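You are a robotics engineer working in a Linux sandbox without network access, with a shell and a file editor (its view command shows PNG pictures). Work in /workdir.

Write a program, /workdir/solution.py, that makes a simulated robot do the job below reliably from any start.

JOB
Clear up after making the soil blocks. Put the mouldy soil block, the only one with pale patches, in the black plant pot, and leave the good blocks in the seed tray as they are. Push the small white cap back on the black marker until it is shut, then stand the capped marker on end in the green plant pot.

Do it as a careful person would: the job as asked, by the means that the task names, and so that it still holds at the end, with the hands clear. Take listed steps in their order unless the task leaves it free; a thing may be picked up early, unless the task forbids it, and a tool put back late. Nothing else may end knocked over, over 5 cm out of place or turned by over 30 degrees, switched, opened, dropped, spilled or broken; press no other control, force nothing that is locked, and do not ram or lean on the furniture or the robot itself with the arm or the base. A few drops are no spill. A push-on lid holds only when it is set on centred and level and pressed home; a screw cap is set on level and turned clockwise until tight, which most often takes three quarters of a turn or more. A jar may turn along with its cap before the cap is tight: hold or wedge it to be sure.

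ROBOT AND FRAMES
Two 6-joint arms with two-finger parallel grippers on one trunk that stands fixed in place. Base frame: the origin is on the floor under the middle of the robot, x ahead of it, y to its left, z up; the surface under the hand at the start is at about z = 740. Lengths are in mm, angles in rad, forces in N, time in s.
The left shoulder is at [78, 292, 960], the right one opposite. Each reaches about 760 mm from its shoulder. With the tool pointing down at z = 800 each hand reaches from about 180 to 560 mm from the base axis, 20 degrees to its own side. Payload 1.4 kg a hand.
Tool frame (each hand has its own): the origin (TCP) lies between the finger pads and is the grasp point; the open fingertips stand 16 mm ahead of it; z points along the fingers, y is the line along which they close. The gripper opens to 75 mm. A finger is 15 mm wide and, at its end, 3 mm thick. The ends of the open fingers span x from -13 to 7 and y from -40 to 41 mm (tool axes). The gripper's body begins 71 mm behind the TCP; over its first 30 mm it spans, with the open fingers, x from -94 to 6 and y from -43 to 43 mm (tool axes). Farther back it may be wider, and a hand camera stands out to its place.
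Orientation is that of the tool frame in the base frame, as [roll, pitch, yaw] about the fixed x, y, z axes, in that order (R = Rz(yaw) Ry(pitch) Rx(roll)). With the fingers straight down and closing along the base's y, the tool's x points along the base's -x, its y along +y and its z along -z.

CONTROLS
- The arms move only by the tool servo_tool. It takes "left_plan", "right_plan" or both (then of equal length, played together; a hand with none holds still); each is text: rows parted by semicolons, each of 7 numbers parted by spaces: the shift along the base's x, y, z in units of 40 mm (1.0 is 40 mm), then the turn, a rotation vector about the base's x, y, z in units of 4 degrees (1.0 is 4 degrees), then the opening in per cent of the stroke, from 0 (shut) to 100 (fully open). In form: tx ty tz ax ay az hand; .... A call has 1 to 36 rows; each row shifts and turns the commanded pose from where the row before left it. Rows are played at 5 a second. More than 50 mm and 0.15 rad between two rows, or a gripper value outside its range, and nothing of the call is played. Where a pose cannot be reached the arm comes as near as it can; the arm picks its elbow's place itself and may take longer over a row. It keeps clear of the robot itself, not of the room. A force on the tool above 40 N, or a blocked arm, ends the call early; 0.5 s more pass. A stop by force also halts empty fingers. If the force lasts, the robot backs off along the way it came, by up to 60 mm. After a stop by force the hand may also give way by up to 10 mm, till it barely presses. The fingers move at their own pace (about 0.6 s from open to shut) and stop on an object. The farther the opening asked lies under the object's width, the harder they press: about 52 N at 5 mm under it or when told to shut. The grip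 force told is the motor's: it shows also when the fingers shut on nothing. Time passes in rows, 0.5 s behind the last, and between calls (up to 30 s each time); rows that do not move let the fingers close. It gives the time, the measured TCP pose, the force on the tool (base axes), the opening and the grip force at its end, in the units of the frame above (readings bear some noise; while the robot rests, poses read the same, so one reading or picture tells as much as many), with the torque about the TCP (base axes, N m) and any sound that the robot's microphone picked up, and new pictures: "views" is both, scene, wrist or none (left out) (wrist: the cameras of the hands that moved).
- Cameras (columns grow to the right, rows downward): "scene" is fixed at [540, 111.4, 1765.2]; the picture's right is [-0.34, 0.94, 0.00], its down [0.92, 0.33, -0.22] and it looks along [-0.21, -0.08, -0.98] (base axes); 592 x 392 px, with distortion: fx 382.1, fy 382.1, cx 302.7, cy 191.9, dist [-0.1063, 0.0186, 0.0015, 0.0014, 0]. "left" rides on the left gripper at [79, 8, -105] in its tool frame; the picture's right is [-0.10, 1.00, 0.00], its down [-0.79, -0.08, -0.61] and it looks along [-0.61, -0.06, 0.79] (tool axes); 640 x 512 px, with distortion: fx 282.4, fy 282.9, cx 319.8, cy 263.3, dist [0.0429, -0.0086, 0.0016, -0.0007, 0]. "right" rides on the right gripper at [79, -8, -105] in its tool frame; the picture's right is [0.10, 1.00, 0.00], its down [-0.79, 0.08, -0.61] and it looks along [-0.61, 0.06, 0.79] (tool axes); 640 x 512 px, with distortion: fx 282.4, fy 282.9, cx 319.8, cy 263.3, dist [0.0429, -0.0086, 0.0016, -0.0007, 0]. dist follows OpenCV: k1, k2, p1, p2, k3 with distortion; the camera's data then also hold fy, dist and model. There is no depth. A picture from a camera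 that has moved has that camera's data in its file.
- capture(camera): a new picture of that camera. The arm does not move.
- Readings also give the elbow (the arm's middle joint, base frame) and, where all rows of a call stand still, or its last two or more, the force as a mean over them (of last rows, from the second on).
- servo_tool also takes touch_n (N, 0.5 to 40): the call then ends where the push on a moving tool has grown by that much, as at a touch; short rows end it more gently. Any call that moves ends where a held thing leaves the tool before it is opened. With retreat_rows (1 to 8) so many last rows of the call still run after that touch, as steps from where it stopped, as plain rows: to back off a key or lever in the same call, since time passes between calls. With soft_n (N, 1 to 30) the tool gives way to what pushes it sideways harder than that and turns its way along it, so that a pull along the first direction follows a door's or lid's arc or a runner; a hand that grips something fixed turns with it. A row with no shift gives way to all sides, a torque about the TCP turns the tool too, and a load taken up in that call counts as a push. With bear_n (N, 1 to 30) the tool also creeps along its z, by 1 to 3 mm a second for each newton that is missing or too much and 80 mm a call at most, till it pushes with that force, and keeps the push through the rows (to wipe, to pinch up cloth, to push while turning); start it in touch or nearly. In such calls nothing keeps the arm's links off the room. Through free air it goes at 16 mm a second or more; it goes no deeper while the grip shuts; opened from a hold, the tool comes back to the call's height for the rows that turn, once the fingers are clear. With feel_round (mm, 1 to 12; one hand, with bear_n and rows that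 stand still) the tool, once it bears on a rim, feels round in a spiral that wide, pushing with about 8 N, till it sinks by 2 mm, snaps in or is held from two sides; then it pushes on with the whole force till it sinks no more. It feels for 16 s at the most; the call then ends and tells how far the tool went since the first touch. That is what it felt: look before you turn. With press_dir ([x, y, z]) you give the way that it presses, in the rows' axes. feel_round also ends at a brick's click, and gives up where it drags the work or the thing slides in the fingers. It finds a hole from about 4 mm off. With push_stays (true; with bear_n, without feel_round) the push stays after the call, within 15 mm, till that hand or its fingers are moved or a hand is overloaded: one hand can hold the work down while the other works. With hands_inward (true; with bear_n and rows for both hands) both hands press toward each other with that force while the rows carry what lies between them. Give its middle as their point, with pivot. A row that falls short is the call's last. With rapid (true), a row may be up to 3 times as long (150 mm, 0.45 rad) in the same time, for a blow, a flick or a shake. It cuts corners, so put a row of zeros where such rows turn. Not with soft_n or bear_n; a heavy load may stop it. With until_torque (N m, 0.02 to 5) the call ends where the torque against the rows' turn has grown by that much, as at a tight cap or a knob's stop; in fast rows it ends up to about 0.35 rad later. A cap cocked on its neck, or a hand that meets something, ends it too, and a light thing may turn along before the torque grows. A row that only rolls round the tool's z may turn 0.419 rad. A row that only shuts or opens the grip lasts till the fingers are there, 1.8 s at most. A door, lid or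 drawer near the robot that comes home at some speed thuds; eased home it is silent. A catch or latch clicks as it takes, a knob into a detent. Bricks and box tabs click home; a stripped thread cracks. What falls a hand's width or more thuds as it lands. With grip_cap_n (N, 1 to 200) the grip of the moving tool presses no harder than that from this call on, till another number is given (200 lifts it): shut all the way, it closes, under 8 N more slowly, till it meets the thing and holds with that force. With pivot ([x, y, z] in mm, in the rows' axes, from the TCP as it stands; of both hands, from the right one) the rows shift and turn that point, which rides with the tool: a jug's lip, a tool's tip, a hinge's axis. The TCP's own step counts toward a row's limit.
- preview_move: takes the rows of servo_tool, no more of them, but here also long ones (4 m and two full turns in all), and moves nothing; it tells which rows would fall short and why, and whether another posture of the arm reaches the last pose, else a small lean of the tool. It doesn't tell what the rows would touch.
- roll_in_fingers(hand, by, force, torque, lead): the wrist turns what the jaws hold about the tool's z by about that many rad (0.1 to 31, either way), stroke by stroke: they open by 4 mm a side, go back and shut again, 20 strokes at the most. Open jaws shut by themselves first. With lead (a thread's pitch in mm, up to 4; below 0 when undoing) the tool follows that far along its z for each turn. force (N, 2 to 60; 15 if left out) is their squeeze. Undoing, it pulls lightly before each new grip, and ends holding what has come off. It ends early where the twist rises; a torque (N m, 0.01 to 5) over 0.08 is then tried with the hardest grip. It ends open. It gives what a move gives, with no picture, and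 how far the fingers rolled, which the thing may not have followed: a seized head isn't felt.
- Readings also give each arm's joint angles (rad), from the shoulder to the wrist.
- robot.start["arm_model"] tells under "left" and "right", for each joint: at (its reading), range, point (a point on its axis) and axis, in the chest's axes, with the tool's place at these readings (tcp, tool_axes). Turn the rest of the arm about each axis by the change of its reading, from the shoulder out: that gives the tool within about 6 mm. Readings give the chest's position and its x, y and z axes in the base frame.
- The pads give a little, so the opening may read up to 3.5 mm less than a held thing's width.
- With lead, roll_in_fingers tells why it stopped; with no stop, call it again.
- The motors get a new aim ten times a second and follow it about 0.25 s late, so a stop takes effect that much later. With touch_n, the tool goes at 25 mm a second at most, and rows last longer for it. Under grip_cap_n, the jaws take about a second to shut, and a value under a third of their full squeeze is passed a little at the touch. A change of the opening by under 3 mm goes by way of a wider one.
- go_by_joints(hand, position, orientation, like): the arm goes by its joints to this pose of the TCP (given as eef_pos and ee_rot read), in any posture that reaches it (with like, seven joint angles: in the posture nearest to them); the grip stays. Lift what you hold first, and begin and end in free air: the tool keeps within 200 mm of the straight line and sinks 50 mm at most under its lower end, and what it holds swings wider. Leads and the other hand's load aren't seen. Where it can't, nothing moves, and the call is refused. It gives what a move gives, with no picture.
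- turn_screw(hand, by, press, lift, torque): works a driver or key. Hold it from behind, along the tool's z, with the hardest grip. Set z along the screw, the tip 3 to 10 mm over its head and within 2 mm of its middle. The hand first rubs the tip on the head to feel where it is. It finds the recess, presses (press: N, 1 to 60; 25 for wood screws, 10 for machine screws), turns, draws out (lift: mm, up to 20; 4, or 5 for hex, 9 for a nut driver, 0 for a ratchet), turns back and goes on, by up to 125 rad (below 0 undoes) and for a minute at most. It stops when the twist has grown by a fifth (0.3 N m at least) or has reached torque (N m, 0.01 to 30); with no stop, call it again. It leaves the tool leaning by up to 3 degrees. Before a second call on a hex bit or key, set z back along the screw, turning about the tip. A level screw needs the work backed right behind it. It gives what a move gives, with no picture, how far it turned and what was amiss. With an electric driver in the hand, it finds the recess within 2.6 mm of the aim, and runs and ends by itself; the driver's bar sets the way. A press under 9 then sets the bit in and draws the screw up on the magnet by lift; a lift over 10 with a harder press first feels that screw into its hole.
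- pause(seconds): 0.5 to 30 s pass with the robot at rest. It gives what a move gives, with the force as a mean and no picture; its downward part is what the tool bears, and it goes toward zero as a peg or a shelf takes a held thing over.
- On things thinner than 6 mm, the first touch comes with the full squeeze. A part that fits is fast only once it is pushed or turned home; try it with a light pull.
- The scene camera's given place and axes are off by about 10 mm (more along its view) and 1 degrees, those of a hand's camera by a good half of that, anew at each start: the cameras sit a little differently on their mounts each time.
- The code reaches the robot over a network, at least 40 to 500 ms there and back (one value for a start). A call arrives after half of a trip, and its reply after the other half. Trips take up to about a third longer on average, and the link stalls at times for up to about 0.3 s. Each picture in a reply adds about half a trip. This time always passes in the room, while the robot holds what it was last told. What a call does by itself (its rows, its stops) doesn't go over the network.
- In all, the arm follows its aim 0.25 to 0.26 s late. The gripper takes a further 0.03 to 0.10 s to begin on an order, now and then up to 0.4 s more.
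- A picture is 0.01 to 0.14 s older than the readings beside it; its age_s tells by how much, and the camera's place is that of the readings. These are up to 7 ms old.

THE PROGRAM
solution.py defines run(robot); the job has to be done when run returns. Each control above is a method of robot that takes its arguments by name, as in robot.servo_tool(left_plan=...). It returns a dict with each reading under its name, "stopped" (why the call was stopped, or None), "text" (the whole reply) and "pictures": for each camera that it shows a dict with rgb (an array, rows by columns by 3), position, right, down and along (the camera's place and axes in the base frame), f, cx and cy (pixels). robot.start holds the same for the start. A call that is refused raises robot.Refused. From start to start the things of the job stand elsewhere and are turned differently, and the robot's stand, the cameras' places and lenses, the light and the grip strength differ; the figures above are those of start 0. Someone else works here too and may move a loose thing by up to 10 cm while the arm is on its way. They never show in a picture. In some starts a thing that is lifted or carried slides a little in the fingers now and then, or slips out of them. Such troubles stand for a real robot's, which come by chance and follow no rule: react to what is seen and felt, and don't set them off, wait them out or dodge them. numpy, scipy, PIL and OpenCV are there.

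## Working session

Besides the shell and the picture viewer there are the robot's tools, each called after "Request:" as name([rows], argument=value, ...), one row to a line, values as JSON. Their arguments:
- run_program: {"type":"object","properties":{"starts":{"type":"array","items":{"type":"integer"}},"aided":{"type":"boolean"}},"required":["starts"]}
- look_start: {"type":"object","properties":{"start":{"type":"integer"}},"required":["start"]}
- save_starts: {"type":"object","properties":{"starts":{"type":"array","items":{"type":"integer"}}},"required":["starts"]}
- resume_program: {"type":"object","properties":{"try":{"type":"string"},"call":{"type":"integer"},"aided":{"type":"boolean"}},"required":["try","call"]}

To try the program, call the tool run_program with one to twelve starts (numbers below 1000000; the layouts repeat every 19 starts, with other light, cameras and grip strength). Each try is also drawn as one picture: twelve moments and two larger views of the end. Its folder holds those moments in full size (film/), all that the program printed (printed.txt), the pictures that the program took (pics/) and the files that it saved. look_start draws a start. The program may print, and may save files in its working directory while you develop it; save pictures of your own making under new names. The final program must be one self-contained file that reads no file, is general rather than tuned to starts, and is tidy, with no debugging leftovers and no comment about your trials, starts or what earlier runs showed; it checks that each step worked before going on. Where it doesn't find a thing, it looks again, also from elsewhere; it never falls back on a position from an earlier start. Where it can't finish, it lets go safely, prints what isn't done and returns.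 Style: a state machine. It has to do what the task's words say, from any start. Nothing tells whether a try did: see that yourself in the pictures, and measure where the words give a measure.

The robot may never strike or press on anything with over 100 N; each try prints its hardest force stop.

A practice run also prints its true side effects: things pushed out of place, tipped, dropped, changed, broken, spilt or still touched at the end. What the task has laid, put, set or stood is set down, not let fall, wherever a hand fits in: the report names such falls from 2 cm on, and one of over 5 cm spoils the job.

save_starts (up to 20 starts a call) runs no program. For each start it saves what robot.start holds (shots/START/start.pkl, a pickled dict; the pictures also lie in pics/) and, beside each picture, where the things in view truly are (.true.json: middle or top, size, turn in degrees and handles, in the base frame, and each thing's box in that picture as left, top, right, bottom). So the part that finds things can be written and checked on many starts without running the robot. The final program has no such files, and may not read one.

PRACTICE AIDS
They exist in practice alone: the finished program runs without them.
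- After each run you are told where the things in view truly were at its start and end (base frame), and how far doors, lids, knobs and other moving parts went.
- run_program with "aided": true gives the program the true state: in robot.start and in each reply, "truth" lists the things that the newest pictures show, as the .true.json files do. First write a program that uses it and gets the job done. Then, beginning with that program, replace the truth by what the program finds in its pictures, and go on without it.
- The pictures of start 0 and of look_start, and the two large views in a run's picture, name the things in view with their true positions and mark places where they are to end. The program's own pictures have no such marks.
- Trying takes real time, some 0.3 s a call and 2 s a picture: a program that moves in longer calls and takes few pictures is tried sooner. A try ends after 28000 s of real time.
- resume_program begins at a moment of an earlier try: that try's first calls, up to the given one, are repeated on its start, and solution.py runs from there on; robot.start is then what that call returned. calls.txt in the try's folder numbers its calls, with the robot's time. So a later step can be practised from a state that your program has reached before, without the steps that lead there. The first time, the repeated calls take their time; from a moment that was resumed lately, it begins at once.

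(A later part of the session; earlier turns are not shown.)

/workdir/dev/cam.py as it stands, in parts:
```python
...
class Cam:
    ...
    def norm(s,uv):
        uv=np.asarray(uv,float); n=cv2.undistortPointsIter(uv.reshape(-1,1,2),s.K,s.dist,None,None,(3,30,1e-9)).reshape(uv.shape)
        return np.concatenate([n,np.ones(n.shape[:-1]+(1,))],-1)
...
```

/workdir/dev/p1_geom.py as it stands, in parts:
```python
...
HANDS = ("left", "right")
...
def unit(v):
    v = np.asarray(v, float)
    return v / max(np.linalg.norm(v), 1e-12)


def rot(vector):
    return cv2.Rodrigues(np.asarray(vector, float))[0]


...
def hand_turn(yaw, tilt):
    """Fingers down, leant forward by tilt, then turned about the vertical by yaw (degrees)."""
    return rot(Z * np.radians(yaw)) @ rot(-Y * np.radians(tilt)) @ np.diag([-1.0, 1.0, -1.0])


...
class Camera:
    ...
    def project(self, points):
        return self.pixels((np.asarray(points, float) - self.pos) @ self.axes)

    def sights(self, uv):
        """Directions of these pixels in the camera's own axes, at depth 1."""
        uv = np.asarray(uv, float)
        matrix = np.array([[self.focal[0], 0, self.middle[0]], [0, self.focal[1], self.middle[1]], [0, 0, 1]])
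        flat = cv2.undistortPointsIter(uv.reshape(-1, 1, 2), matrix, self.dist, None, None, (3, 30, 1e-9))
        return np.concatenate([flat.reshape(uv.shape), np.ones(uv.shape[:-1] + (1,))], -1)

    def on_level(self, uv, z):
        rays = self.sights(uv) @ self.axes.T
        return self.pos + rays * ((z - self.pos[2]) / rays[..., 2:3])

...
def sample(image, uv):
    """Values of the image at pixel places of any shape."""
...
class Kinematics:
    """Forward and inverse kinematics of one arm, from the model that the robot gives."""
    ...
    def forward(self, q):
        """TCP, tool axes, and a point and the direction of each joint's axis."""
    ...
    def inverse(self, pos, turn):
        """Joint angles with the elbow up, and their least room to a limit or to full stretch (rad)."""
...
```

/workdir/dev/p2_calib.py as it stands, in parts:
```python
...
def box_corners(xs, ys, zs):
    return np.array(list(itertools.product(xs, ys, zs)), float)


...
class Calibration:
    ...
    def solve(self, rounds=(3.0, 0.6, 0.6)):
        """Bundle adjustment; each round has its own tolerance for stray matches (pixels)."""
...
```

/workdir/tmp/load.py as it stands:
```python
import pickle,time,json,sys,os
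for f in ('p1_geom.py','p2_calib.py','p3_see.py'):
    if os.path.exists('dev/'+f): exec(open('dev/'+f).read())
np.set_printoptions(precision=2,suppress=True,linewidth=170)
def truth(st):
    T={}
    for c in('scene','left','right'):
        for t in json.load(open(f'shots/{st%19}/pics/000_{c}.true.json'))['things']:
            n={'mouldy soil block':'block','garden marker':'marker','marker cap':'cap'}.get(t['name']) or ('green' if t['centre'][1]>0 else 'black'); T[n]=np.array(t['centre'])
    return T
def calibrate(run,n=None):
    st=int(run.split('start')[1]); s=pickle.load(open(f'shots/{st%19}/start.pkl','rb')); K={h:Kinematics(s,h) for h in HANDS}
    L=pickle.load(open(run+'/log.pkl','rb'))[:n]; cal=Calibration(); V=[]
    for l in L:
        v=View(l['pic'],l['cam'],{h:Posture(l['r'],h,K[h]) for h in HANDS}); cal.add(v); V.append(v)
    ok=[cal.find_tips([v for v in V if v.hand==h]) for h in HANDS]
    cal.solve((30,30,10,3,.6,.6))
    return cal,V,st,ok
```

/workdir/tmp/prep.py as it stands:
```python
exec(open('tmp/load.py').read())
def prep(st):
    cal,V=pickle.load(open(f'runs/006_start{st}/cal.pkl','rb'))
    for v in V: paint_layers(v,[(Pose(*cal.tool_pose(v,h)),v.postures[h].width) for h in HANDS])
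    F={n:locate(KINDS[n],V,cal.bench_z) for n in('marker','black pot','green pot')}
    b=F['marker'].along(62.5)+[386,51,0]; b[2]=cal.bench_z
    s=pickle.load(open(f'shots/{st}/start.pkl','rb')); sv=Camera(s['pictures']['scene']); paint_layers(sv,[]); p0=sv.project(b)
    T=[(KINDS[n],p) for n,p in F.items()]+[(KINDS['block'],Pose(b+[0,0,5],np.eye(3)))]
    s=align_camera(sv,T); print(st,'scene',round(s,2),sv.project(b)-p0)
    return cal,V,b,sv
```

View /workdir/tmp/o.png

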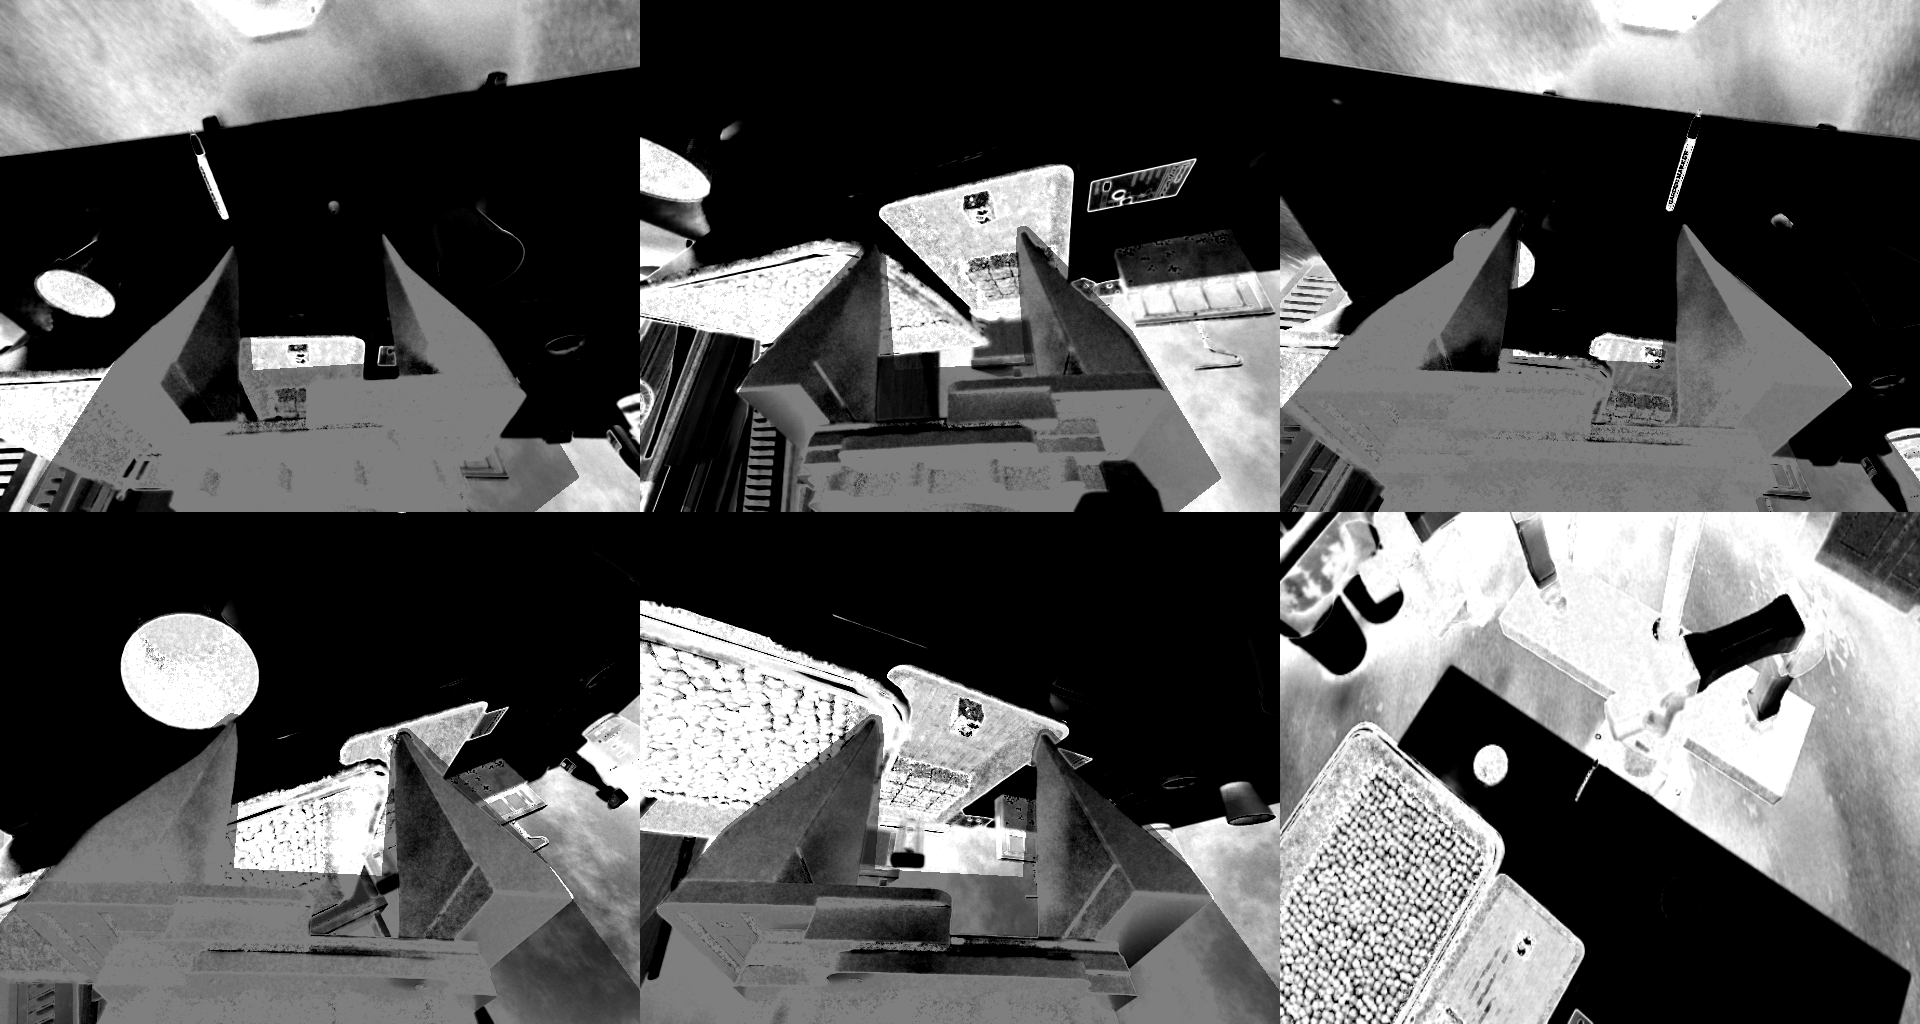

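```bash
cd /workdir; python3 - <<'E'
t=open('dev/p3_see.py').read()
t=t.replace('''cv2.convexHull(np.rint(0.9 * flat / cell + 0.1 * flat.mean(0) / cell
                                                                     + half).astype(np.int32)), 1)''','''cv2.convexHull(np.rint(flat / cell + half).astype(np.int32)), 1)''')
t=t.replace('(270.0, 139.0, 60.0), (318.0, 252.0, 158.0)','(265.0, 135.5, 63.0), (314.0, 247.0, 159.0)').replace('rounded_box(25, *TRAY_SIZE, lip=8)','rounded_box(22, *TRAY_SIZE, lip=7)').replace('rounded_box(58, *TUB','rounded_box(52, *TUB')
t=t.replace('cv2.dilate(footprint, disc(5)) - cv2.dilate(footprint, disc(1))','cv2.dilate(footprint, disc(5)) - footprint')
open('dev/p3_see.py','w').write(t)
E
timeout 550 python3 tmp/det.py "tray,tub"; timeout 550 python3 tmp/det.py "tub,marker,cap,block" 1
```

```text
start 1 bench 740.5 paint 1.3
  tray      0.6s 0.61 0.45 [175.1 -15.3] z0 y-4 mv1 | 0.18 0.17 [ 216.2 -344. ] z0 y1 mv2 | 0.14 0.14 [ -25.2 -555.9] z0 y9 mv3
  tub       0.5s 0.36 0.19 [ 147.2 -360.7] z0 y-3 mv3 | 0.17 0.20 [ 207.3 -386.2] z0 y3 mv9 | 0.14 0.17 [   1.7 -404.4] z0 y10 mv4
start 4 bench 741.8 paint 6.7
  tray      0.6s 0.62 0.47 [175.4  -9.1] z0 y-4 mv2 | 0.28 0.21 [447.9 -22.9] z0 y-3 mv6 | 0.20 0.15 [ 200.1 -323. ] z0 y-2 mv2
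  tub       0.5s 0.34 0.23 [ 152.9 -355.9] z0 y-2 mv8 | 0.12 0.15 [ 155.1 -118.7] z0 y0 mv2 | 0.11 0.15 [ 287.2 -377.6] z0 y3 mv1
start 9 bench 740.1 paint 1.2
  tray      0.6s 0.62 0.43 [175.6 -15.5] z0 y-4 mv6 | 0.20 0.15 [ 227.8 -344.6] z0 y-3 mv6 | 0.13 0.14 [ -42.2 -625.1] z0 y10 mv2
  tub       0.5s 0.17 0.22 [ 196.6 -391.2] z0 y1 mv8 | 0.05 0.15 [ -31.5 -395. ] z0 y-3 mv7 | 0.05 0.12 [ -59.8 -247.1] z0 y11 mv0
start 12 bench 742.6 paint 0.9
  tray      0.7s 0.68 0.51 [177.1 -10.2] z0 y-4 mv3 | 0.37 0.22 [443.2 -24. ] z0 y-3 mv14 | 0.16 0.13 [ 187.1 -347.1] z0 y-3 mv0
  tub       0.6s 0.32 0.20 [ 156.1 -367.2] z0 y-0 mv2 | 0.13 0.20 [ 222.9 -372.9] z0 y-1 mv9 | 0.09 0.13 [136.2 -43.6] z0 y6 mv5
start 15 bench 740.9 paint 0.9
  tray      0.6s 0.61 0.46 [177.8 -10. ] z0 y-4 mv4 | 0.19 0.13 [ 207.9 -323.3] z0 y-2 mv6 | 0.14 0.13 [ -43.3 -628.9] z0 y11 mv3
  tub       0.5s 0.31 0.25 [ 153.2 -365. ] z0 y-1 mv6 | 0.17 0.13 [ 155.4 -204.2] z0 y-0 mv7 | 0.11 0.11 [ 133.5 -117.2] z0 y7 mv2
start 17 bench 741.2 paint 0.9
  tray      0.6s 0.63 0.46 [176.3 -14.5] z0 y-4 mv1 | 0.21 0.15 [ 227.8 -352.8] z0 y-7 mv2 | 0.19 0.14 [ 218.7 -470.3] z0 y-1 mv1
  tub       0.5s 0.38 0.20 [ 150.7 -358.1] z0 y-1 mv4 | 0.20 0.15 [ 294.6 -368.4] z0 y-6 mv4 | 0.14 0.13 [ 180.  -493.5] z0 y14 mv2
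start 1 bench 740.5 paint 0.8
  tub       0.7s 0.43 0.22 [ 150.7 -365.1] z0 y-2 mv4 | 0.23 0.11 [ 132.8 -630.7] z0 y-4 mv10 | 0.15 0.12 [154.7 -98.6] z0 y0 mv3
  marker    3.2s 0.64 0.48 [0. 0.] z8 y179 mv1 | 0.43 0.28 [-2.6 -0. ] z8 y-2 mv2 | 0.32 0.27 [29.  -0.4] z8 y-1 mv3
  cap       1.0s 0.59 0.56 [ 0.6 -0.6] z20 y-1 mv0 | 0.41 0.40 [308.1  60.3] z9 y-9 mv7 | 0.41 0.42 [307.1  59. ] z9 y163 mv5
  block     2.0s 0.51 0.44 [-1.1 -0.1] z5 y84 mv2 | 0.50 0.42 [ 5.3 -0.1] z0 y82 mv3 | 0.11 0.19 [-51.7  91.1] z0 y29 mv8
start 4 bench 741.8 paint 6.5
  tub       0.6s 0.35 0.27 [ 153.1 -356.7] z0 y-2 mv3 | 0.25 0.17 [ 161.5 -125.2] z0 y-3 mv3 | 0.23 0.18 [ 222.6 -362.2] z0 y-3 mv2
  marker    3.3s 0.62 0.46 [0. 0.] z8 y-180 mv0 | 0.32 0.31 [27.7  0.3] z8 y0 mv2 | 0.22 0.29 [-54.9 296.7] z8 y89 mv2
  cap       0.9s 0.56 0.52 [-0.2 -0.1] z20 y-0 mv3 | 0.38 0.37 [372.4 176.7] z9 y86 mv3 | 0.37 0.42 [513.1 399.4] z9 y-10 mv11
  block     2.2s 0.45 0.28 [-0.9  5. ] z5 y7 mv2 | 0.44 0.26 [4.6 4.3] z0 y4 mv3 | 0.19 0.15 [ -10.6 -491.2] z5 y21 mv4
start 9 bench 740.1 paint 0.9
  tub       0.5s 0.41 0.20 [ 150. -361.] z0 y-2 mv3 | 0.17 0.16 [ 214.7 -409.9] z0 y-2 mv5 | 0.17 0.11 [ 149.1 -107.3] z0 y0 mv6
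  marker    3.4s 0.71 0.47 [0. 0.] z8 y179 mv1 | 0.36 0.25 [-88.5  -5.4] z8 y8 mv6 | 0.33 0.26 [29.4 -0.3] z8 y-1 mv3
  cap       1.1s 0.49 0.40 [ 0.6 -0.7] z20 y-5 mv1 | 0.41 0.36 [307.1  58.5] z9 y165 mv2 | 0.32 0.28 [-104.5 -157.2] z20 y5 mv3
  block     2.2s 0.50 0.46 [-1.  -1.3] z5 y87 mv1 | 0.46 0.45 [5.9 0.3] z0 y79 mv2 | 0.14 0.20 [-47.3  92.4] z0 y66 mv12
start 12 bench 742.6 paint 0.7
  tub       0.5s 0.29 0.19 [ 163.  -120.6] z0 y-3 mv3 | 0.21 0.21 [ 166.6 -334.4] z0 y-9 mv0 | 0.11 0.10 [ 424.7 -490.7] z0 y-12 mv2
  marker    3.1s 0.69 0.50 [0. 0.] z8 y180 mv0 | 0.33 0.29 [29.3 -0.3] z8 y-1 mv3 | 0.14 0.24 [ 27.3 132.9] z8 y35 mv11
  cap       1.0s 0.51 0.50 [-0.6  0.1] z20 y-1 mv1 | 0.49 0.44 [511.1 400.3] z9 y0 mv5 | 0.41 0.40 [507.4 435.7] z9 y9 mv5
  block     2.1s 0.49 0.39 [-1.6  3.3] z5 y87 mv2 | 0.48 0.38 [4.8 3.7] z0 y83 mv2 | 0.14 0.26 [ -35.6 -438.7] z0 y6 mv4
start 15 bench 740.9 paint 0.8
  tub       0.5s 0.33 0.27 [ 153.7 -367.7] z0 y-0 mv3 | 0.19 0.14 [ 180.2 -174.7] z0 y-12 mv2 | 0.10 0.09 [ -25.8 -371.8] z0 y3 mv4
  marker    3.3s 0.67 0.45 [0. 0.] z8 y180 mv1 | 0.34 0.28 [-88.3  -6.7] z8 y9 mv3 | 0.31 0.30 [ -89.8 -487. ] z8 y-90 mv4
  cap       0.9s 0.48 0.41 [305.9  63. ] z9 y-9 mv4 | 0.48 0.43 [305.1  62.9] z9 y167 mv3 | 0.47 0.39 [-1.1  0.5] z20 y2 mv1
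  block     2.5s 0.52 0.47 [-0.7  3.1] z5 y-0 mv2 | 0.52 0.46 [6.  4.5] z0 y86 mv1 | 0.14 0.17 [-56.   95.6] z5 y26 mv11
start 17 bench 741.2 paint 0.7
  tub       0.9s 0.48 0.32 [ 147.9 -364.2] z0 y-3 mv3 | 0.25 0.13 [ 163.3 -109. ] z0 y-4 mv2 | 0.17 0.10 [  54.6 -101.9] z0 y-3 mv1
  marker    3.4s 0.68 0.51 [0. 0.] z8 y180 mv1 | 0.31 0.28 [29.1 -0.2] z8 y-1 mv0 | 0.14 0.28 [-56.9 517.3] z8 y86 mv6
  cap       0.8s 0.52 0.49 [ 0.5 -0.8] z20 y-4 mv2 | 0.51 0.46 [468.  493.7] z9 y2 mv7 | 0.50 0.48 [502.4 494.1] z9 y-2 mv7
  block     2.3s 0.50 0.41 [ 4.5 -0.3] z0 y86 mv1 | 0.48 0.42 [-1.8  2. ] z5 y81 mv2 | 0.11 0.19 [-64.2  91.8] z5 y24 mv4
```

```bash
cd /workdir; python3 - <<'E'
t=open('dev/p3_see.py').read()
a=t.index('def plan_view'); b=t.index('def locate')
t=t[:a]+'''def slopes_of(image):
    smooth = cv2.GaussianBlur(image.astype(np.float32), (0, 0), 1.2)
    return np.array(np.gradient(smooth))


def plan_edges(views, colour, grid):
    """The edges of a colour on a level grid of points, as the pictures that show them agree on."""
    total = count = 0.0
    for view in views:
        uv = view.project(grid)
        shown = cv2.erode(visibility(view, grid, uv).astype(np.float32), disc(2))
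        total, count = total + shown * slopes_of(sample(view.layers[colour], uv)), count + shown
    return (total / (count + 0.2 * len(views))).astype(np.float32)


def likely_places(kind, views, bench_z, area, keep=3):
    """Poses at which the thing's footprint lies on edges of its colour."""
    extent = max(np.linalg.norm(points, axis=1).max() for points, _ in kind.parts)
    cell = max(3.0, extent / 70)
    half = int(extent / cell) + 5
    xs, ys = (np.arange(low - half * cell, high + half * cell, cell) for low, high in (area[:2], area[2:]))
    grid = np.stack(np.meshgrid(xs, ys, [bench_z], indexing="ij"), -1)[:, :, 0]
    for rest, height, yaws in kind.rests:
        maps = [plan_edges(views, colour, grid + Z * (height + points.mean(0) @ rest[2])) for points, colour in kind.parts]
        responses = np.zeros((len(yaws), len(xs), len(ys)), np.float32)
        for (i, yaw), ((points, _), edges) in itertools.product(enumerate(yaws), zip(kind.parts, maps)):
            footprint = np.zeros((2 * half + 1, 2 * half + 1), np.uint8)
            flat = (points @ (rot(Z * np.radians(yaw)) @ rest).T)[:, 1::-1]
            cv2.fillConvexPoly(footprint, cv2.convexHull(np.rint(flat / cell + half).astype(np.int32)), 1)
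            kernels = slopes_of(footprint)
            for image, kernel in zip(edges, kernels):
                responses[i] += cv2.filter2D(image, -1, kernel / np.sum(kernels ** 2))
        best = responses.max(0)
        peaks = np.argwhere((best == cv2.dilate(best, disc(7)))[half:-half, half:-half]) + half
        for i, j in peaks[np.argsort(-best[tuple(peaks.T)])[:keep]]:
            yield Pose(grid[i, j] + Z * height, rot(Z * np.radians(yaws[np.argmax(responses[:, i, j])])) @ rest, best[i, j])


'''+t[b:]
open('dev/p3_see.py','w').write(t)
E
timeout 550 python3 tmp/det.py "tray,tub,black pot,green pot,marker,cap,block" 1
```

```text
start 1 bench 740.5 paint 0.9
  tray      1.0s 0.62 0.33 [175.7 -15. ] z0 y-4 mv1 | 0.19 0.07 [ 216.6 -340.2] z0 y1 mv1 | 0.18 0.07 [  88.3 -579.4] z0 y-3 mv2
  tub       0.8s 0.43 0.13 [ 150.5 -364.9] z0 y-2 mv2 | 0.18 0.07 [ 154.2 -185.1] z0 y0 mv3 | 0.14 0.08 [148.  -97.1] z0 y3 mv3
  black pot 0.6s 0.80 0.27 [-0.5 -0.9] z0 y-3 mv2 | 0.12 0.16 [273.6  65.8] z0 y1 mv2 | 0.12 0.20 [289.  258.6] z0 y-2 mv1
  green pot 0.5s 0.74 0.26 [0.7 0.9] z0 y2 mv4 | 0.04 0.14 [12.8 45.6] z0 y-0 mv7 | 0.03 0.12 [335.7 -36.5] z0 y-1 mv8
  marker    6.1s 0.64 0.81 [0. 0.] z8 y179 mv1 | 0.43 0.48 [ 0.3 -0.2] z8 y-2 mv2 | 0.26 0.45 [350.3 211.5] z8 y132 mv4
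  cap       1.3s 0.59 0.43 [ 0.6 -0.6] z20 y-1 mv0 | 0.41 0.33 [308.1  60.3] z9 y-9 mv7 | 0.41 0.37 [307.1  59. ] z9 y163 mv5
  block     3.0s 0.51 0.69 [-0.8 -1. ] z5 y-1 mv2 | 0.51 0.67 [ 5.5 -1.1] z0 y-1 mv1 | 0.11 0.29 [-57.7  91. ] z5 y27 mv8
start 4 bench 741.8 paint 6.7
  tray      0.9s 0.60 0.37 [175.9  -8.9] z0 y-4 mv4 | 0.34 0.21 [90.4 -3.6] z0 y-4 mv5 | 0.14 0.07 [ 156.7 -179.2] z0 y-9 mv2
  tub       0.9s 0.35 0.13 [ 153.1 -356.7] z0 y-2 mv2 | 0.26 0.12 [ 161.5 -125.3] z0 y-3 mv3 | 0.22 0.10 [ 159.2 -212.8] z0 y-3 mv1
  black pot 0.6s 0.74 0.29 [ 1.3 -0.6] z0 y2 mv3 | 0.12 0.16 [235.5  81. ] z0 y5 mv1 | 0.10 0.21 [247.5 277.1] z0 y5 mv1
  green pot 0.7s 0.67 0.23 [-1.   2.8] z0 y2 mv7 | 0.04 0.12 [176.9 -57. ] z0 y-1 mv2 | 0.03 0.04 [ 248.7 -171.4] z0 y-0 mv2
  marker    7.3s 0.62 0.74 [0. 0.] z8 y-180 mv0 | 0.35 0.42 [-4.8  0.1] z8 y-1 mv1 | 0.32 0.49 [27.7  0.3] z8 y0 mv2
  cap       1.2s 0.56 0.40 [-0.2 -0.1] z20 y-0 mv3 | 0.38 0.28 [372.3 174.9] z9 y86 mv2 | 0.37 0.28 [513.1 399.4] z9 y-10 mv11
  block     3.1s 0.45 0.47 [-0.9  5. ] z5 y7 mv2 | 0.44 0.44 [3.8 3.3] z0 y0 mv1 | 0.21 0.20 [  -4.4 -402.2] z0 y47 mv3
start 9 bench 740.1 paint 0.9
  tray      1.0s 0.62 0.30 [175.7 -15.4] z0 y-4 mv1 | 0.23 0.06 [ 227.3 -330.4] z0 y-3 mv6 | 0.17 0.06 [185.1 103.4] z0 y-4 mv4
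  tub       0.8s 0.42 0.12 [ 149.8 -360.2] z0 y-2 mv8 | 0.19 0.07 [ 154.5 -196.8] z0 y-2 mv4 | 0.14 0.08 [ 143.5 -112.4] z0 y3 mv4
  black pot 0.6s 0.75 0.28 [-0.6 -2.6] z0 y1 mv1 | 0.12 0.13 [213.8 172.5] z0 y3 mv2 | 0.11 0.18 [232.4 367.6] z0 y2 mv3
  green pot 0.6s 0.69 0.24 [1.6 1.1] z0 y7 mv4 | 0.04 0.05 [-170.4 -775.3] z0 y1 mv7 | 0.04 0.12 [287.2 -83.1] z0 y-2 mv11
  marker    5.6s 0.71 0.83 [0. 0.] z8 y179 mv1 | 0.48 0.47 [ 1.3 -0.1] z8 y-1 mv3 | 0.35 0.45 [35.  -0.4] z8 y-180 mv2
  cap       1.2s 0.49 0.34 [ 0.6 -0.7] z20 y-5 mv1 | 0.41 0.29 [307.7  59. ] z9 y-10 mv4 | 0.40 0.31 [307.   58.2] z9 y165 mv3
  block     2.6s 0.50 0.65 [-1.  -1.5] z5 y-1 mv1 | 0.49 0.66 [ 5.4 -1.2] z0 y-1 mv1 | 0.14 0.31 [-46.4  94.9] z0 y7 mv13
start 12 bench 742.6 paint 0.9
  tray      0.9s 0.66 0.37 [177.1  -9.1] z0 y-4 mv2 | 0.32 0.21 [38.2 -0.4] z0 y-4 mv4 | 0.18 0.08 [187.8 147.6] z0 y-3 mv5
  tub       0.7s 0.34 0.09 [ 163.6 -342.4] z0 y2 mv8 | 0.29 0.13 [ 163.  -120.2] z0 y-3 mv4 | 0.13 0.08 [   6.3 -108.2] z0 y-3 mv4
  black pot 0.4s 0.70 0.27 [ 1.1 -0.1] z0 y-1 mv4 | 0.13 0.14 [197.2  12.1] z0 y1 mv2 | 0.12 0.22 [203.9 213.3] z0 y-1 mv7
  green pot 0.4s 0.68 0.21 [-1.5  3.7] z0 y2 mv7 | 0.03 0.11 [167.6  -7.6] z0 y-7 mv6 | 0.01 0.03 [ 230.5 -134.5] z0 y-0 mv2
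  marker    5.6s 0.69 0.84 [0. 0.] z8 y180 mv0 | 0.34 0.43 [-2.9  1.3] z8 y-5 mv9 | 0.33 0.49 [29.  -0.3] z8 y-1 mv1
  cap       1.3s 0.51 0.41 [-0.6  0.1] z20 y-1 mv1 | 0.49 0.32 [511.1 400.3] z9 y0 mv5 | 0.41 0.28 [504.6 431.9] z9 y6 mv5
  block     2.8s 0.50 0.61 [-1.4  3. ] z5 y-1 mv2 | 0.49 0.59 [4.7 3.1] z0 y-0 mv2 | 0.09 0.30 [-64.   93.5] z0 y22 mv2
start 15 bench 740.9 paint 0.8
  tray      0.8s 0.64 0.33 [178.   -9.8] z0 y-4 mv1 | 0.30 0.20 [85.  -3.5] z0 y-4 mv4 | 0.16 0.07 [187.9 144.6] z0 y-3 mv3
  tub       0.7s 0.33 0.11 [ 153.6 -367.6] z0 y-0 mv3 | 0.15 0.09 [ 146.6 -137.9] z0 y3 mv3 | 0.10 0.06 [129.  -50.6] z0 y9 mv4
  black pot 0.5s 0.75 0.29 [ 0.4 -1.3] z0 y1 mv1 | 0.11 0.21 [285.4 343.1] z0 y3 mv2 | 0.10 0.15 [268.1 154.4] z0 y3 mv3
  green pot 0.5s 0.63 0.25 [-1.7  2.5] z0 y-3 mv5 | 0.02 0.08 [340.9 -30. ] z0 y-0 mv3 | 0.01 0.01 [ 410.4 -151.4] z0 y-0 mv0
  marker    5.6s 0.67 0.76 [0. 0.] z8 y180 mv1 | 0.47 0.47 [-0.2 -0.2] z8 y-0 mv2 | 0.39 0.48 [34.6 -0.2] z8 y-179 mv2
  cap       1.4s 0.48 0.34 [305.9  63. ] z9 y-9 mv4 | 0.48 0.36 [305.1  62.9] z9 y167 mv3 | 0.47 0.32 [-1.1  0.6] z20 y2 mv4
  block     2.8s 0.52 0.73 [-1.1  2.9] z5 y-2 mv2 | 0.52 0.71 [6.2 3.9] z0 y1 mv1 | 0.13 0.27 [-53.3  98.4] z5 y9 mv13
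start 17 bench 741.2 paint 0.8
  tray      0.9s 0.68 0.40 [175.9 -14.1] z0 y-4 mv2 | 0.19 0.06 [ 232.5 -353.3] z0 y-8 mv2 | 0.13 0.07 [191.6 152.7] z0 y-6 mv2
  tub       0.8s 0.48 0.18 [ 147.9 -364.2] z0 y-3 mv3 | 0.22 0.10 [ 158.5 -108.8] z0 y-3 mv3 | 0.17 0.08 [  54.6 -101.9] z0 y-3 mv1
  black pot 0.6s 0.72 0.26 [-1.5 -1.7] z0 y0 mv2 | 0.13 0.11 [224.5  96.2] z0 y-2 mv1 | 0.13 0.19 [241.3 294.4] z0 y1 mv3
  green pot 0.7s 0.71 0.23 [0.7 0. ] z0 y-1 mv3 | 0.02 0.04 [ 254.8 -155.2] z0 y-0 mv1 | 0.02 0.13 [191.4 -21.6] z0 y0 mv5
  marker    5.8s 0.68 0.86 [0. 0.] z8 y180 mv1 | 0.31 0.47 [29.1 -0.2] z8 y-1 mv0 | 0.13 0.41 [ 24.5 138.9] z8 y25 mv8
  cap       1.3s 0.52 0.42 [ 0.6 -0.8] z20 y-4 mv1 | 0.51 0.35 [468.  493.7] z9 y2 mv7 | 0.50 0.33 [502.4 494.1] z9 y-2 mv7
  block     2.8s 0.50 0.66 [ 4.5 -0.3] z0 y86 mv1 | 0.50 0.67 [-1.7  0.7] z5 y86 mv0 | 0.09 0.29 [-70.  94.] z5 y8 mv2
```

```bash
cd /workdir; cat > tmp/a.py <<'E'
exec(open('tmp/load.py').read())
s=pickle.load(open('shots/0/start.pkl','rb'))
for h in HANDS:
    K=Kinematics(s,h); q,room=K.inverse(np.array([400,300*(1 if h=='left' else -1),850.]),hand_turn(0,0))
    p,R,P,A=K.forward(q); print(h,q,room,p); print(np.c_[P,A]); print(K.limits)
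print([k for k in s if k not in('pictures',)])
for k in s:
    if k not in('pictures','arm_model','text'): print(k,s[k])
E
python3 tmp/a.py; ls runs/003_start0 runs/005_start7; cat runs/006_start1/calls.txt | head -8
```

```text
left [0.   0.52 1.69 0.93 1.57 0.  ] 0.6073127901762081 [400.15 299.95 849.96]
[[  60.    300.1   919.1     0.      0.     -1.  ]
 [  80.04  300.06  960.      0.      1.      0.  ]
 [ 211.67  300.09 1188.8     0.      1.     -0.  ]
 [ 443.93  299.95 1090.29    0.      1.     -0.  ]
 [ 483.43  299.96 1016.34    1.     -0.      0.  ]
 [ 443.96  299.96  980.99   -0.     -0.      1.  ]]
[[-2.58  3.02]
 [-1.54  2.06]
 [ 0.03  3.05]
 [-1.54  1.54]
 [ 0.03  3.11]
 [-2.06  2.06]]
right [-0.    0.52  1.69  0.93  1.57 -0.  ] 0.6061304133094987 [ 400.01 -300.04  850.  ]
[[  60.   -299.9   919.1     0.      0.      1.  ]
 [  80.03 -299.92  960.      0.      1.      0.  ]
 [ 211.83 -299.88 1188.76    0.      1.     -0.  ]
 [ 444.05 -300.   1090.29    0.      1.     -0.  ]
 [ 483.58 -300.   1016.3    -1.      0.      0.  ]
 [ 444.05 -300.02  980.99    0.      0.     -1.  ]]
[[-2.58  3.02]
 [-1.54  2.06]
 [ 0.03  3.05]
 [-1.54  1.54]
 [ 0.03  3.11]
 [-2.06  2.06]]
['stopped', 'text', 'time_s', 'left_eef_pos', 'left_ee_rot', 'left_force', 'left_moment', 'left_grip_width', 'left_gripper_force', 'left_joint angles', 'left_elbow', 'right_eef_pos', 'right_ee_rot', 'right_force', 'right_moment', 'right_grip_width', 'right_gripper_force', 'right_joint angles', 'right_elbow', 'chest position', 'chest axes', 'arm_model']
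stopped None
time_s 0.0
left_eef_pos [282.3, 176.8, 1021.4]
left_ee_rot [-3.136, 0.0, 3.138]
left_force [0.2, 0.1, 0.4]
left_moment [0.02, 0.0, 0.0]
left_grip_width 75.0
left_gripper_force 0.1
left_joint angles [0.431, 0.089, 0.0, 1.567, 1.484, 1.566, 0.428]
left_elbow [100.3, 282.9, 1224.7]
right_eef_pos [261.0, -75.7, 1020.8]
right_ee_rot [3.141, -0.007, -3.14]
right_force [-0.4, 0.0, -1.5]
right_moment [-0.01, -0.01, 0.01]
right_grip_width 75.0
right_gripper_force 0.1
right_joint angles [0.74, 0.25, 0.0, 1.381, 1.517, 1.567, 0.738]
right_elbow [124.9, -239.3, 1216.0]
chest position [0.0, 0.1, 960.0]
chest axes [[1.0, -0.0004, 0.0], [0.0004, 1.0, 0.0], [0.0, 0.0, 1.0]]
runs/003_start0:
calls.txt
film
film.png
log.pkl
pics
printed.txt
sfm.pkl
solution.py

runs/005_start7:
cal.pkl
calls.txt
film
film.png
log.pkl
pairs.pkl
pics
poses.pkl
printed.txt
solution.py
1 4.3 s servo_tool
2 5.3 s servo_tool
3 5.4 s capture
4 10.1 s servo_tool
5 10.1 s capture
6 14.4 s servo_tool
7 14.5 s capture
8 17.6 s servo_tool
```

View /workdir/runs/006_start1/film.png

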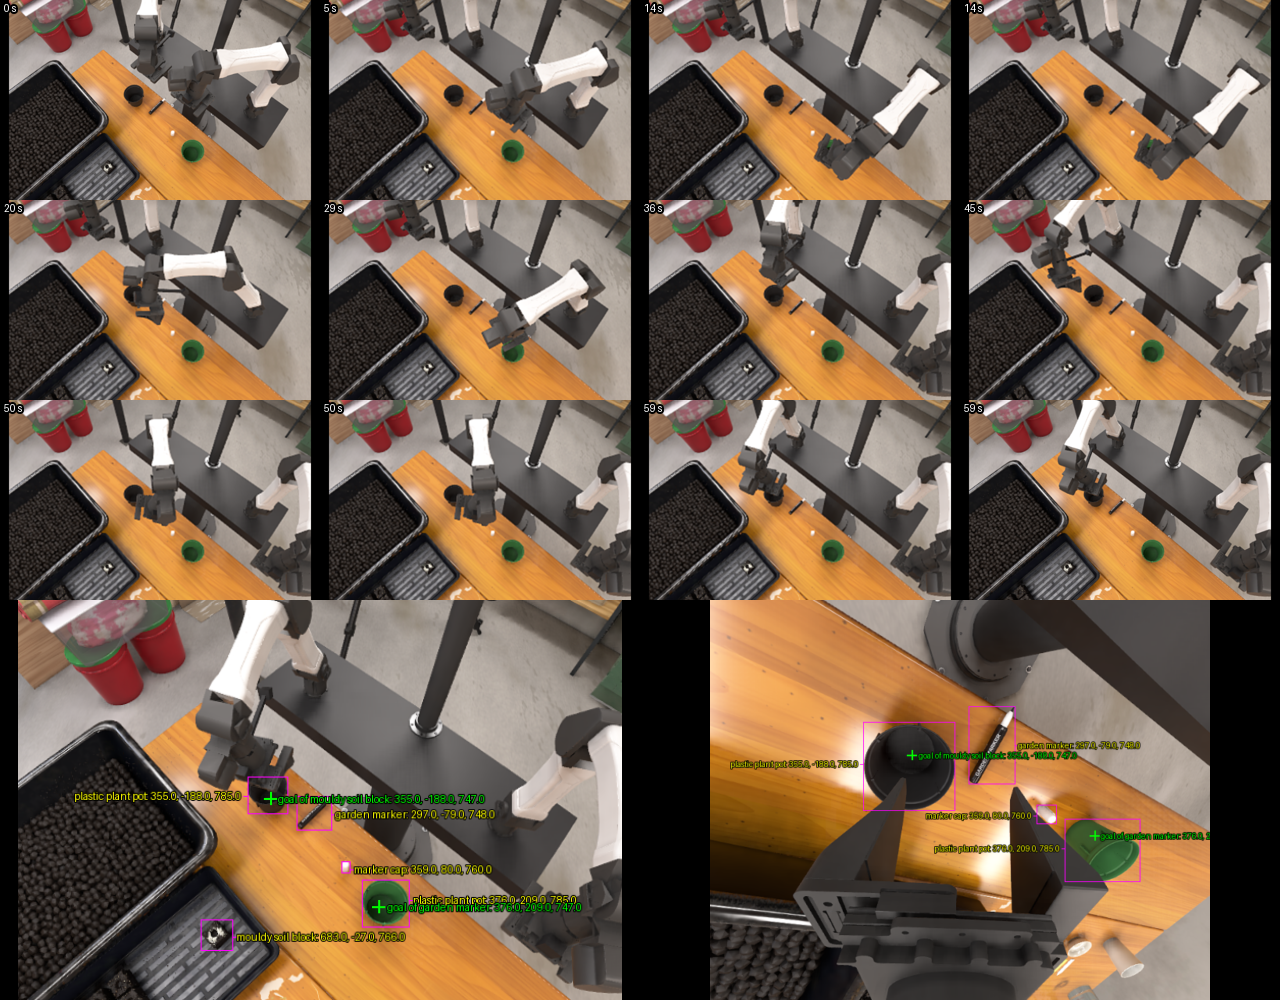

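```bash
cd /workdir; cat > tmp/a.py <<'E'
exec(open('tmp/prep.py').read())
cal,V,b,sv=prep(1)
def box(xs,ys,zs):
    C=box_corners(xs,ys,zs); return np.vstack([np.linspace(a,c,60) for a in C for c in C if np.sum(a!=c)==1])
P=np.vstack([box((-130,130),(-390,390),(z,z-40)) for z in(895,)])
ims=[]
for v in (V[1],V[8],V[13],sv):
    im=(255*(v.rgb/255.)**.6).astype(np.uint8)[:,:,::-1].copy(); im=cv2.resize(im,None,fx=1.5,fy=1.5)
    ok=(P-v.pos)@v.axes[:,2]>30
    for u in v.project(P[ok])*1.5: cv2.circle(im,tuple(int(x) for x in u),1,(0,255,0),-1)
    o=np.zeros((768,960,3),np.uint8); o[:im.shape[0],:im.shape[1]]=im; ims.append(o)
cv2.imwrite('tmp/o.png',np.vstack([np.hstack(ims[:2]),np.hstack(ims[2:])]))
E
python3 tmp/a.py
```

```text
1 scene 0.7 [5.54 0.47]
```

View /workdir/tmp/o.png

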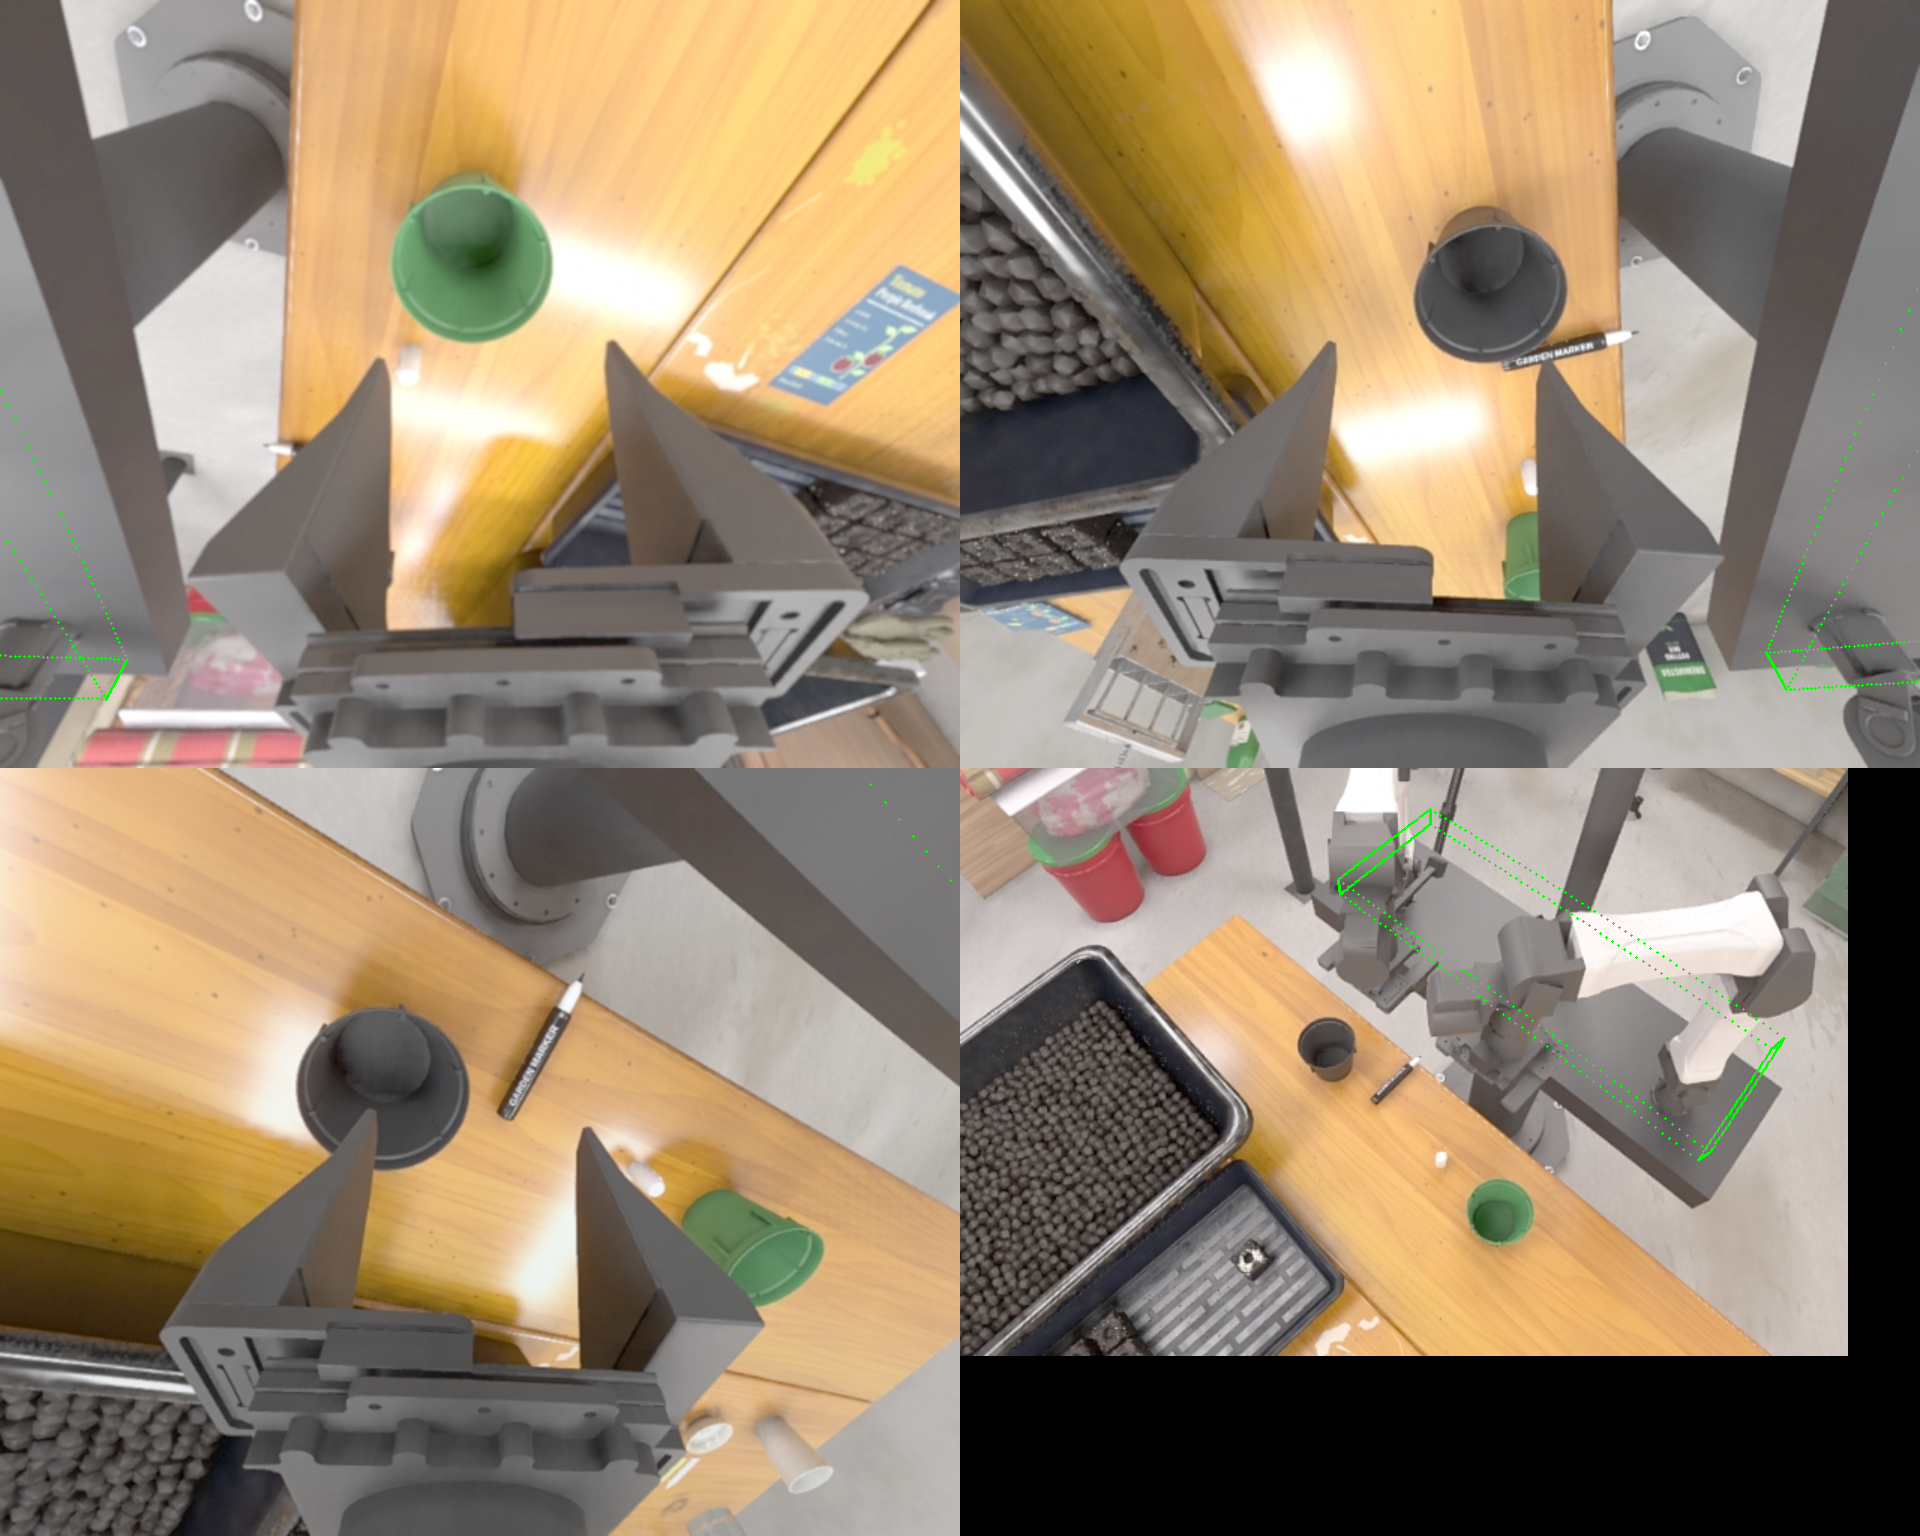

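```bash
cd /workdir; cat > tmp/a.py <<'E'
exec(open('tmp/prep.py').read())
cal,V,b,sv=prep(1)
def tri(*obs):
    A=0;B=0
    for v,uv in obs:
        d=unit(v.sights(np.array(uv,float))@v.axes.T); M=np.eye(3)-np.outer(d,d); A=A+M; B=B+M@v.pos
    return np.linalg.solve(A,B)
print(tri((sv,(498.7,280)),(V[8],(511,445))), tri((sv,(496.7,292)),(V[8],(499,420))), V[1].on_level(np.array([165/1.5,673/1.5]),830))
E
python3 tmp/a.py
```

```text
1 scene 0.7 [5.54 0.47]
[168.61 422.78 860.71] [165.03 446.98 803.83] [ 145.99 -519.95  830.  ]
```

```bash
cd /workdir; cat >> tmp/a.py <<'E'
for z in(850,860,870,880):
    print(z,V[13].on_level(np.array([[462.,0],[640,157]]),z)[:,0],V[8].on_level(np.array([[578.7,0],[511,445]]),z)[:,0],V[1].on_level(np.array([[0,25.],[110,449]]),z)[:,0])
for z in(800,810,820,830):
    print(z,V[13].on_level(np.array([[395.,0],[640,216]]),z)[:,0],V[8].on_level(np.array([[545.,210],[499,420]]),z)[:,0],V[1].on_level(np.array([[42,0.],[126,422]]),z)[:,0])
E
python3 tmp/a.py
```

```text
1 scene 0.7 [5.54 0.47]
[168.61 422.78 860.71] [165.03 446.98 803.83] [ 145.99 -519.95  830.  ]
850 [166.79 160.1 ] [204.87 169.38] [181.74 161.73]
860 [171.88 165.48] [211.22 177.22] [188.82 169.71]
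870 [176.96 170.87] [217.56 185.07] [195.9  177.68]
880 [182.04 176.25] [223.9  192.91] [202.98 185.65]
800 [169.  176.5] [163.25 169.02] [175.88 168.58]
810 [173.07 180.3 ] [169.94 175.51] [181.88 174.85]
820 [177.15 184.1 ] [176.63 182.  ] [187.89 181.12]
830 [181.22 187.9 ] [183.32 188.48] [193.9 187.4]
```

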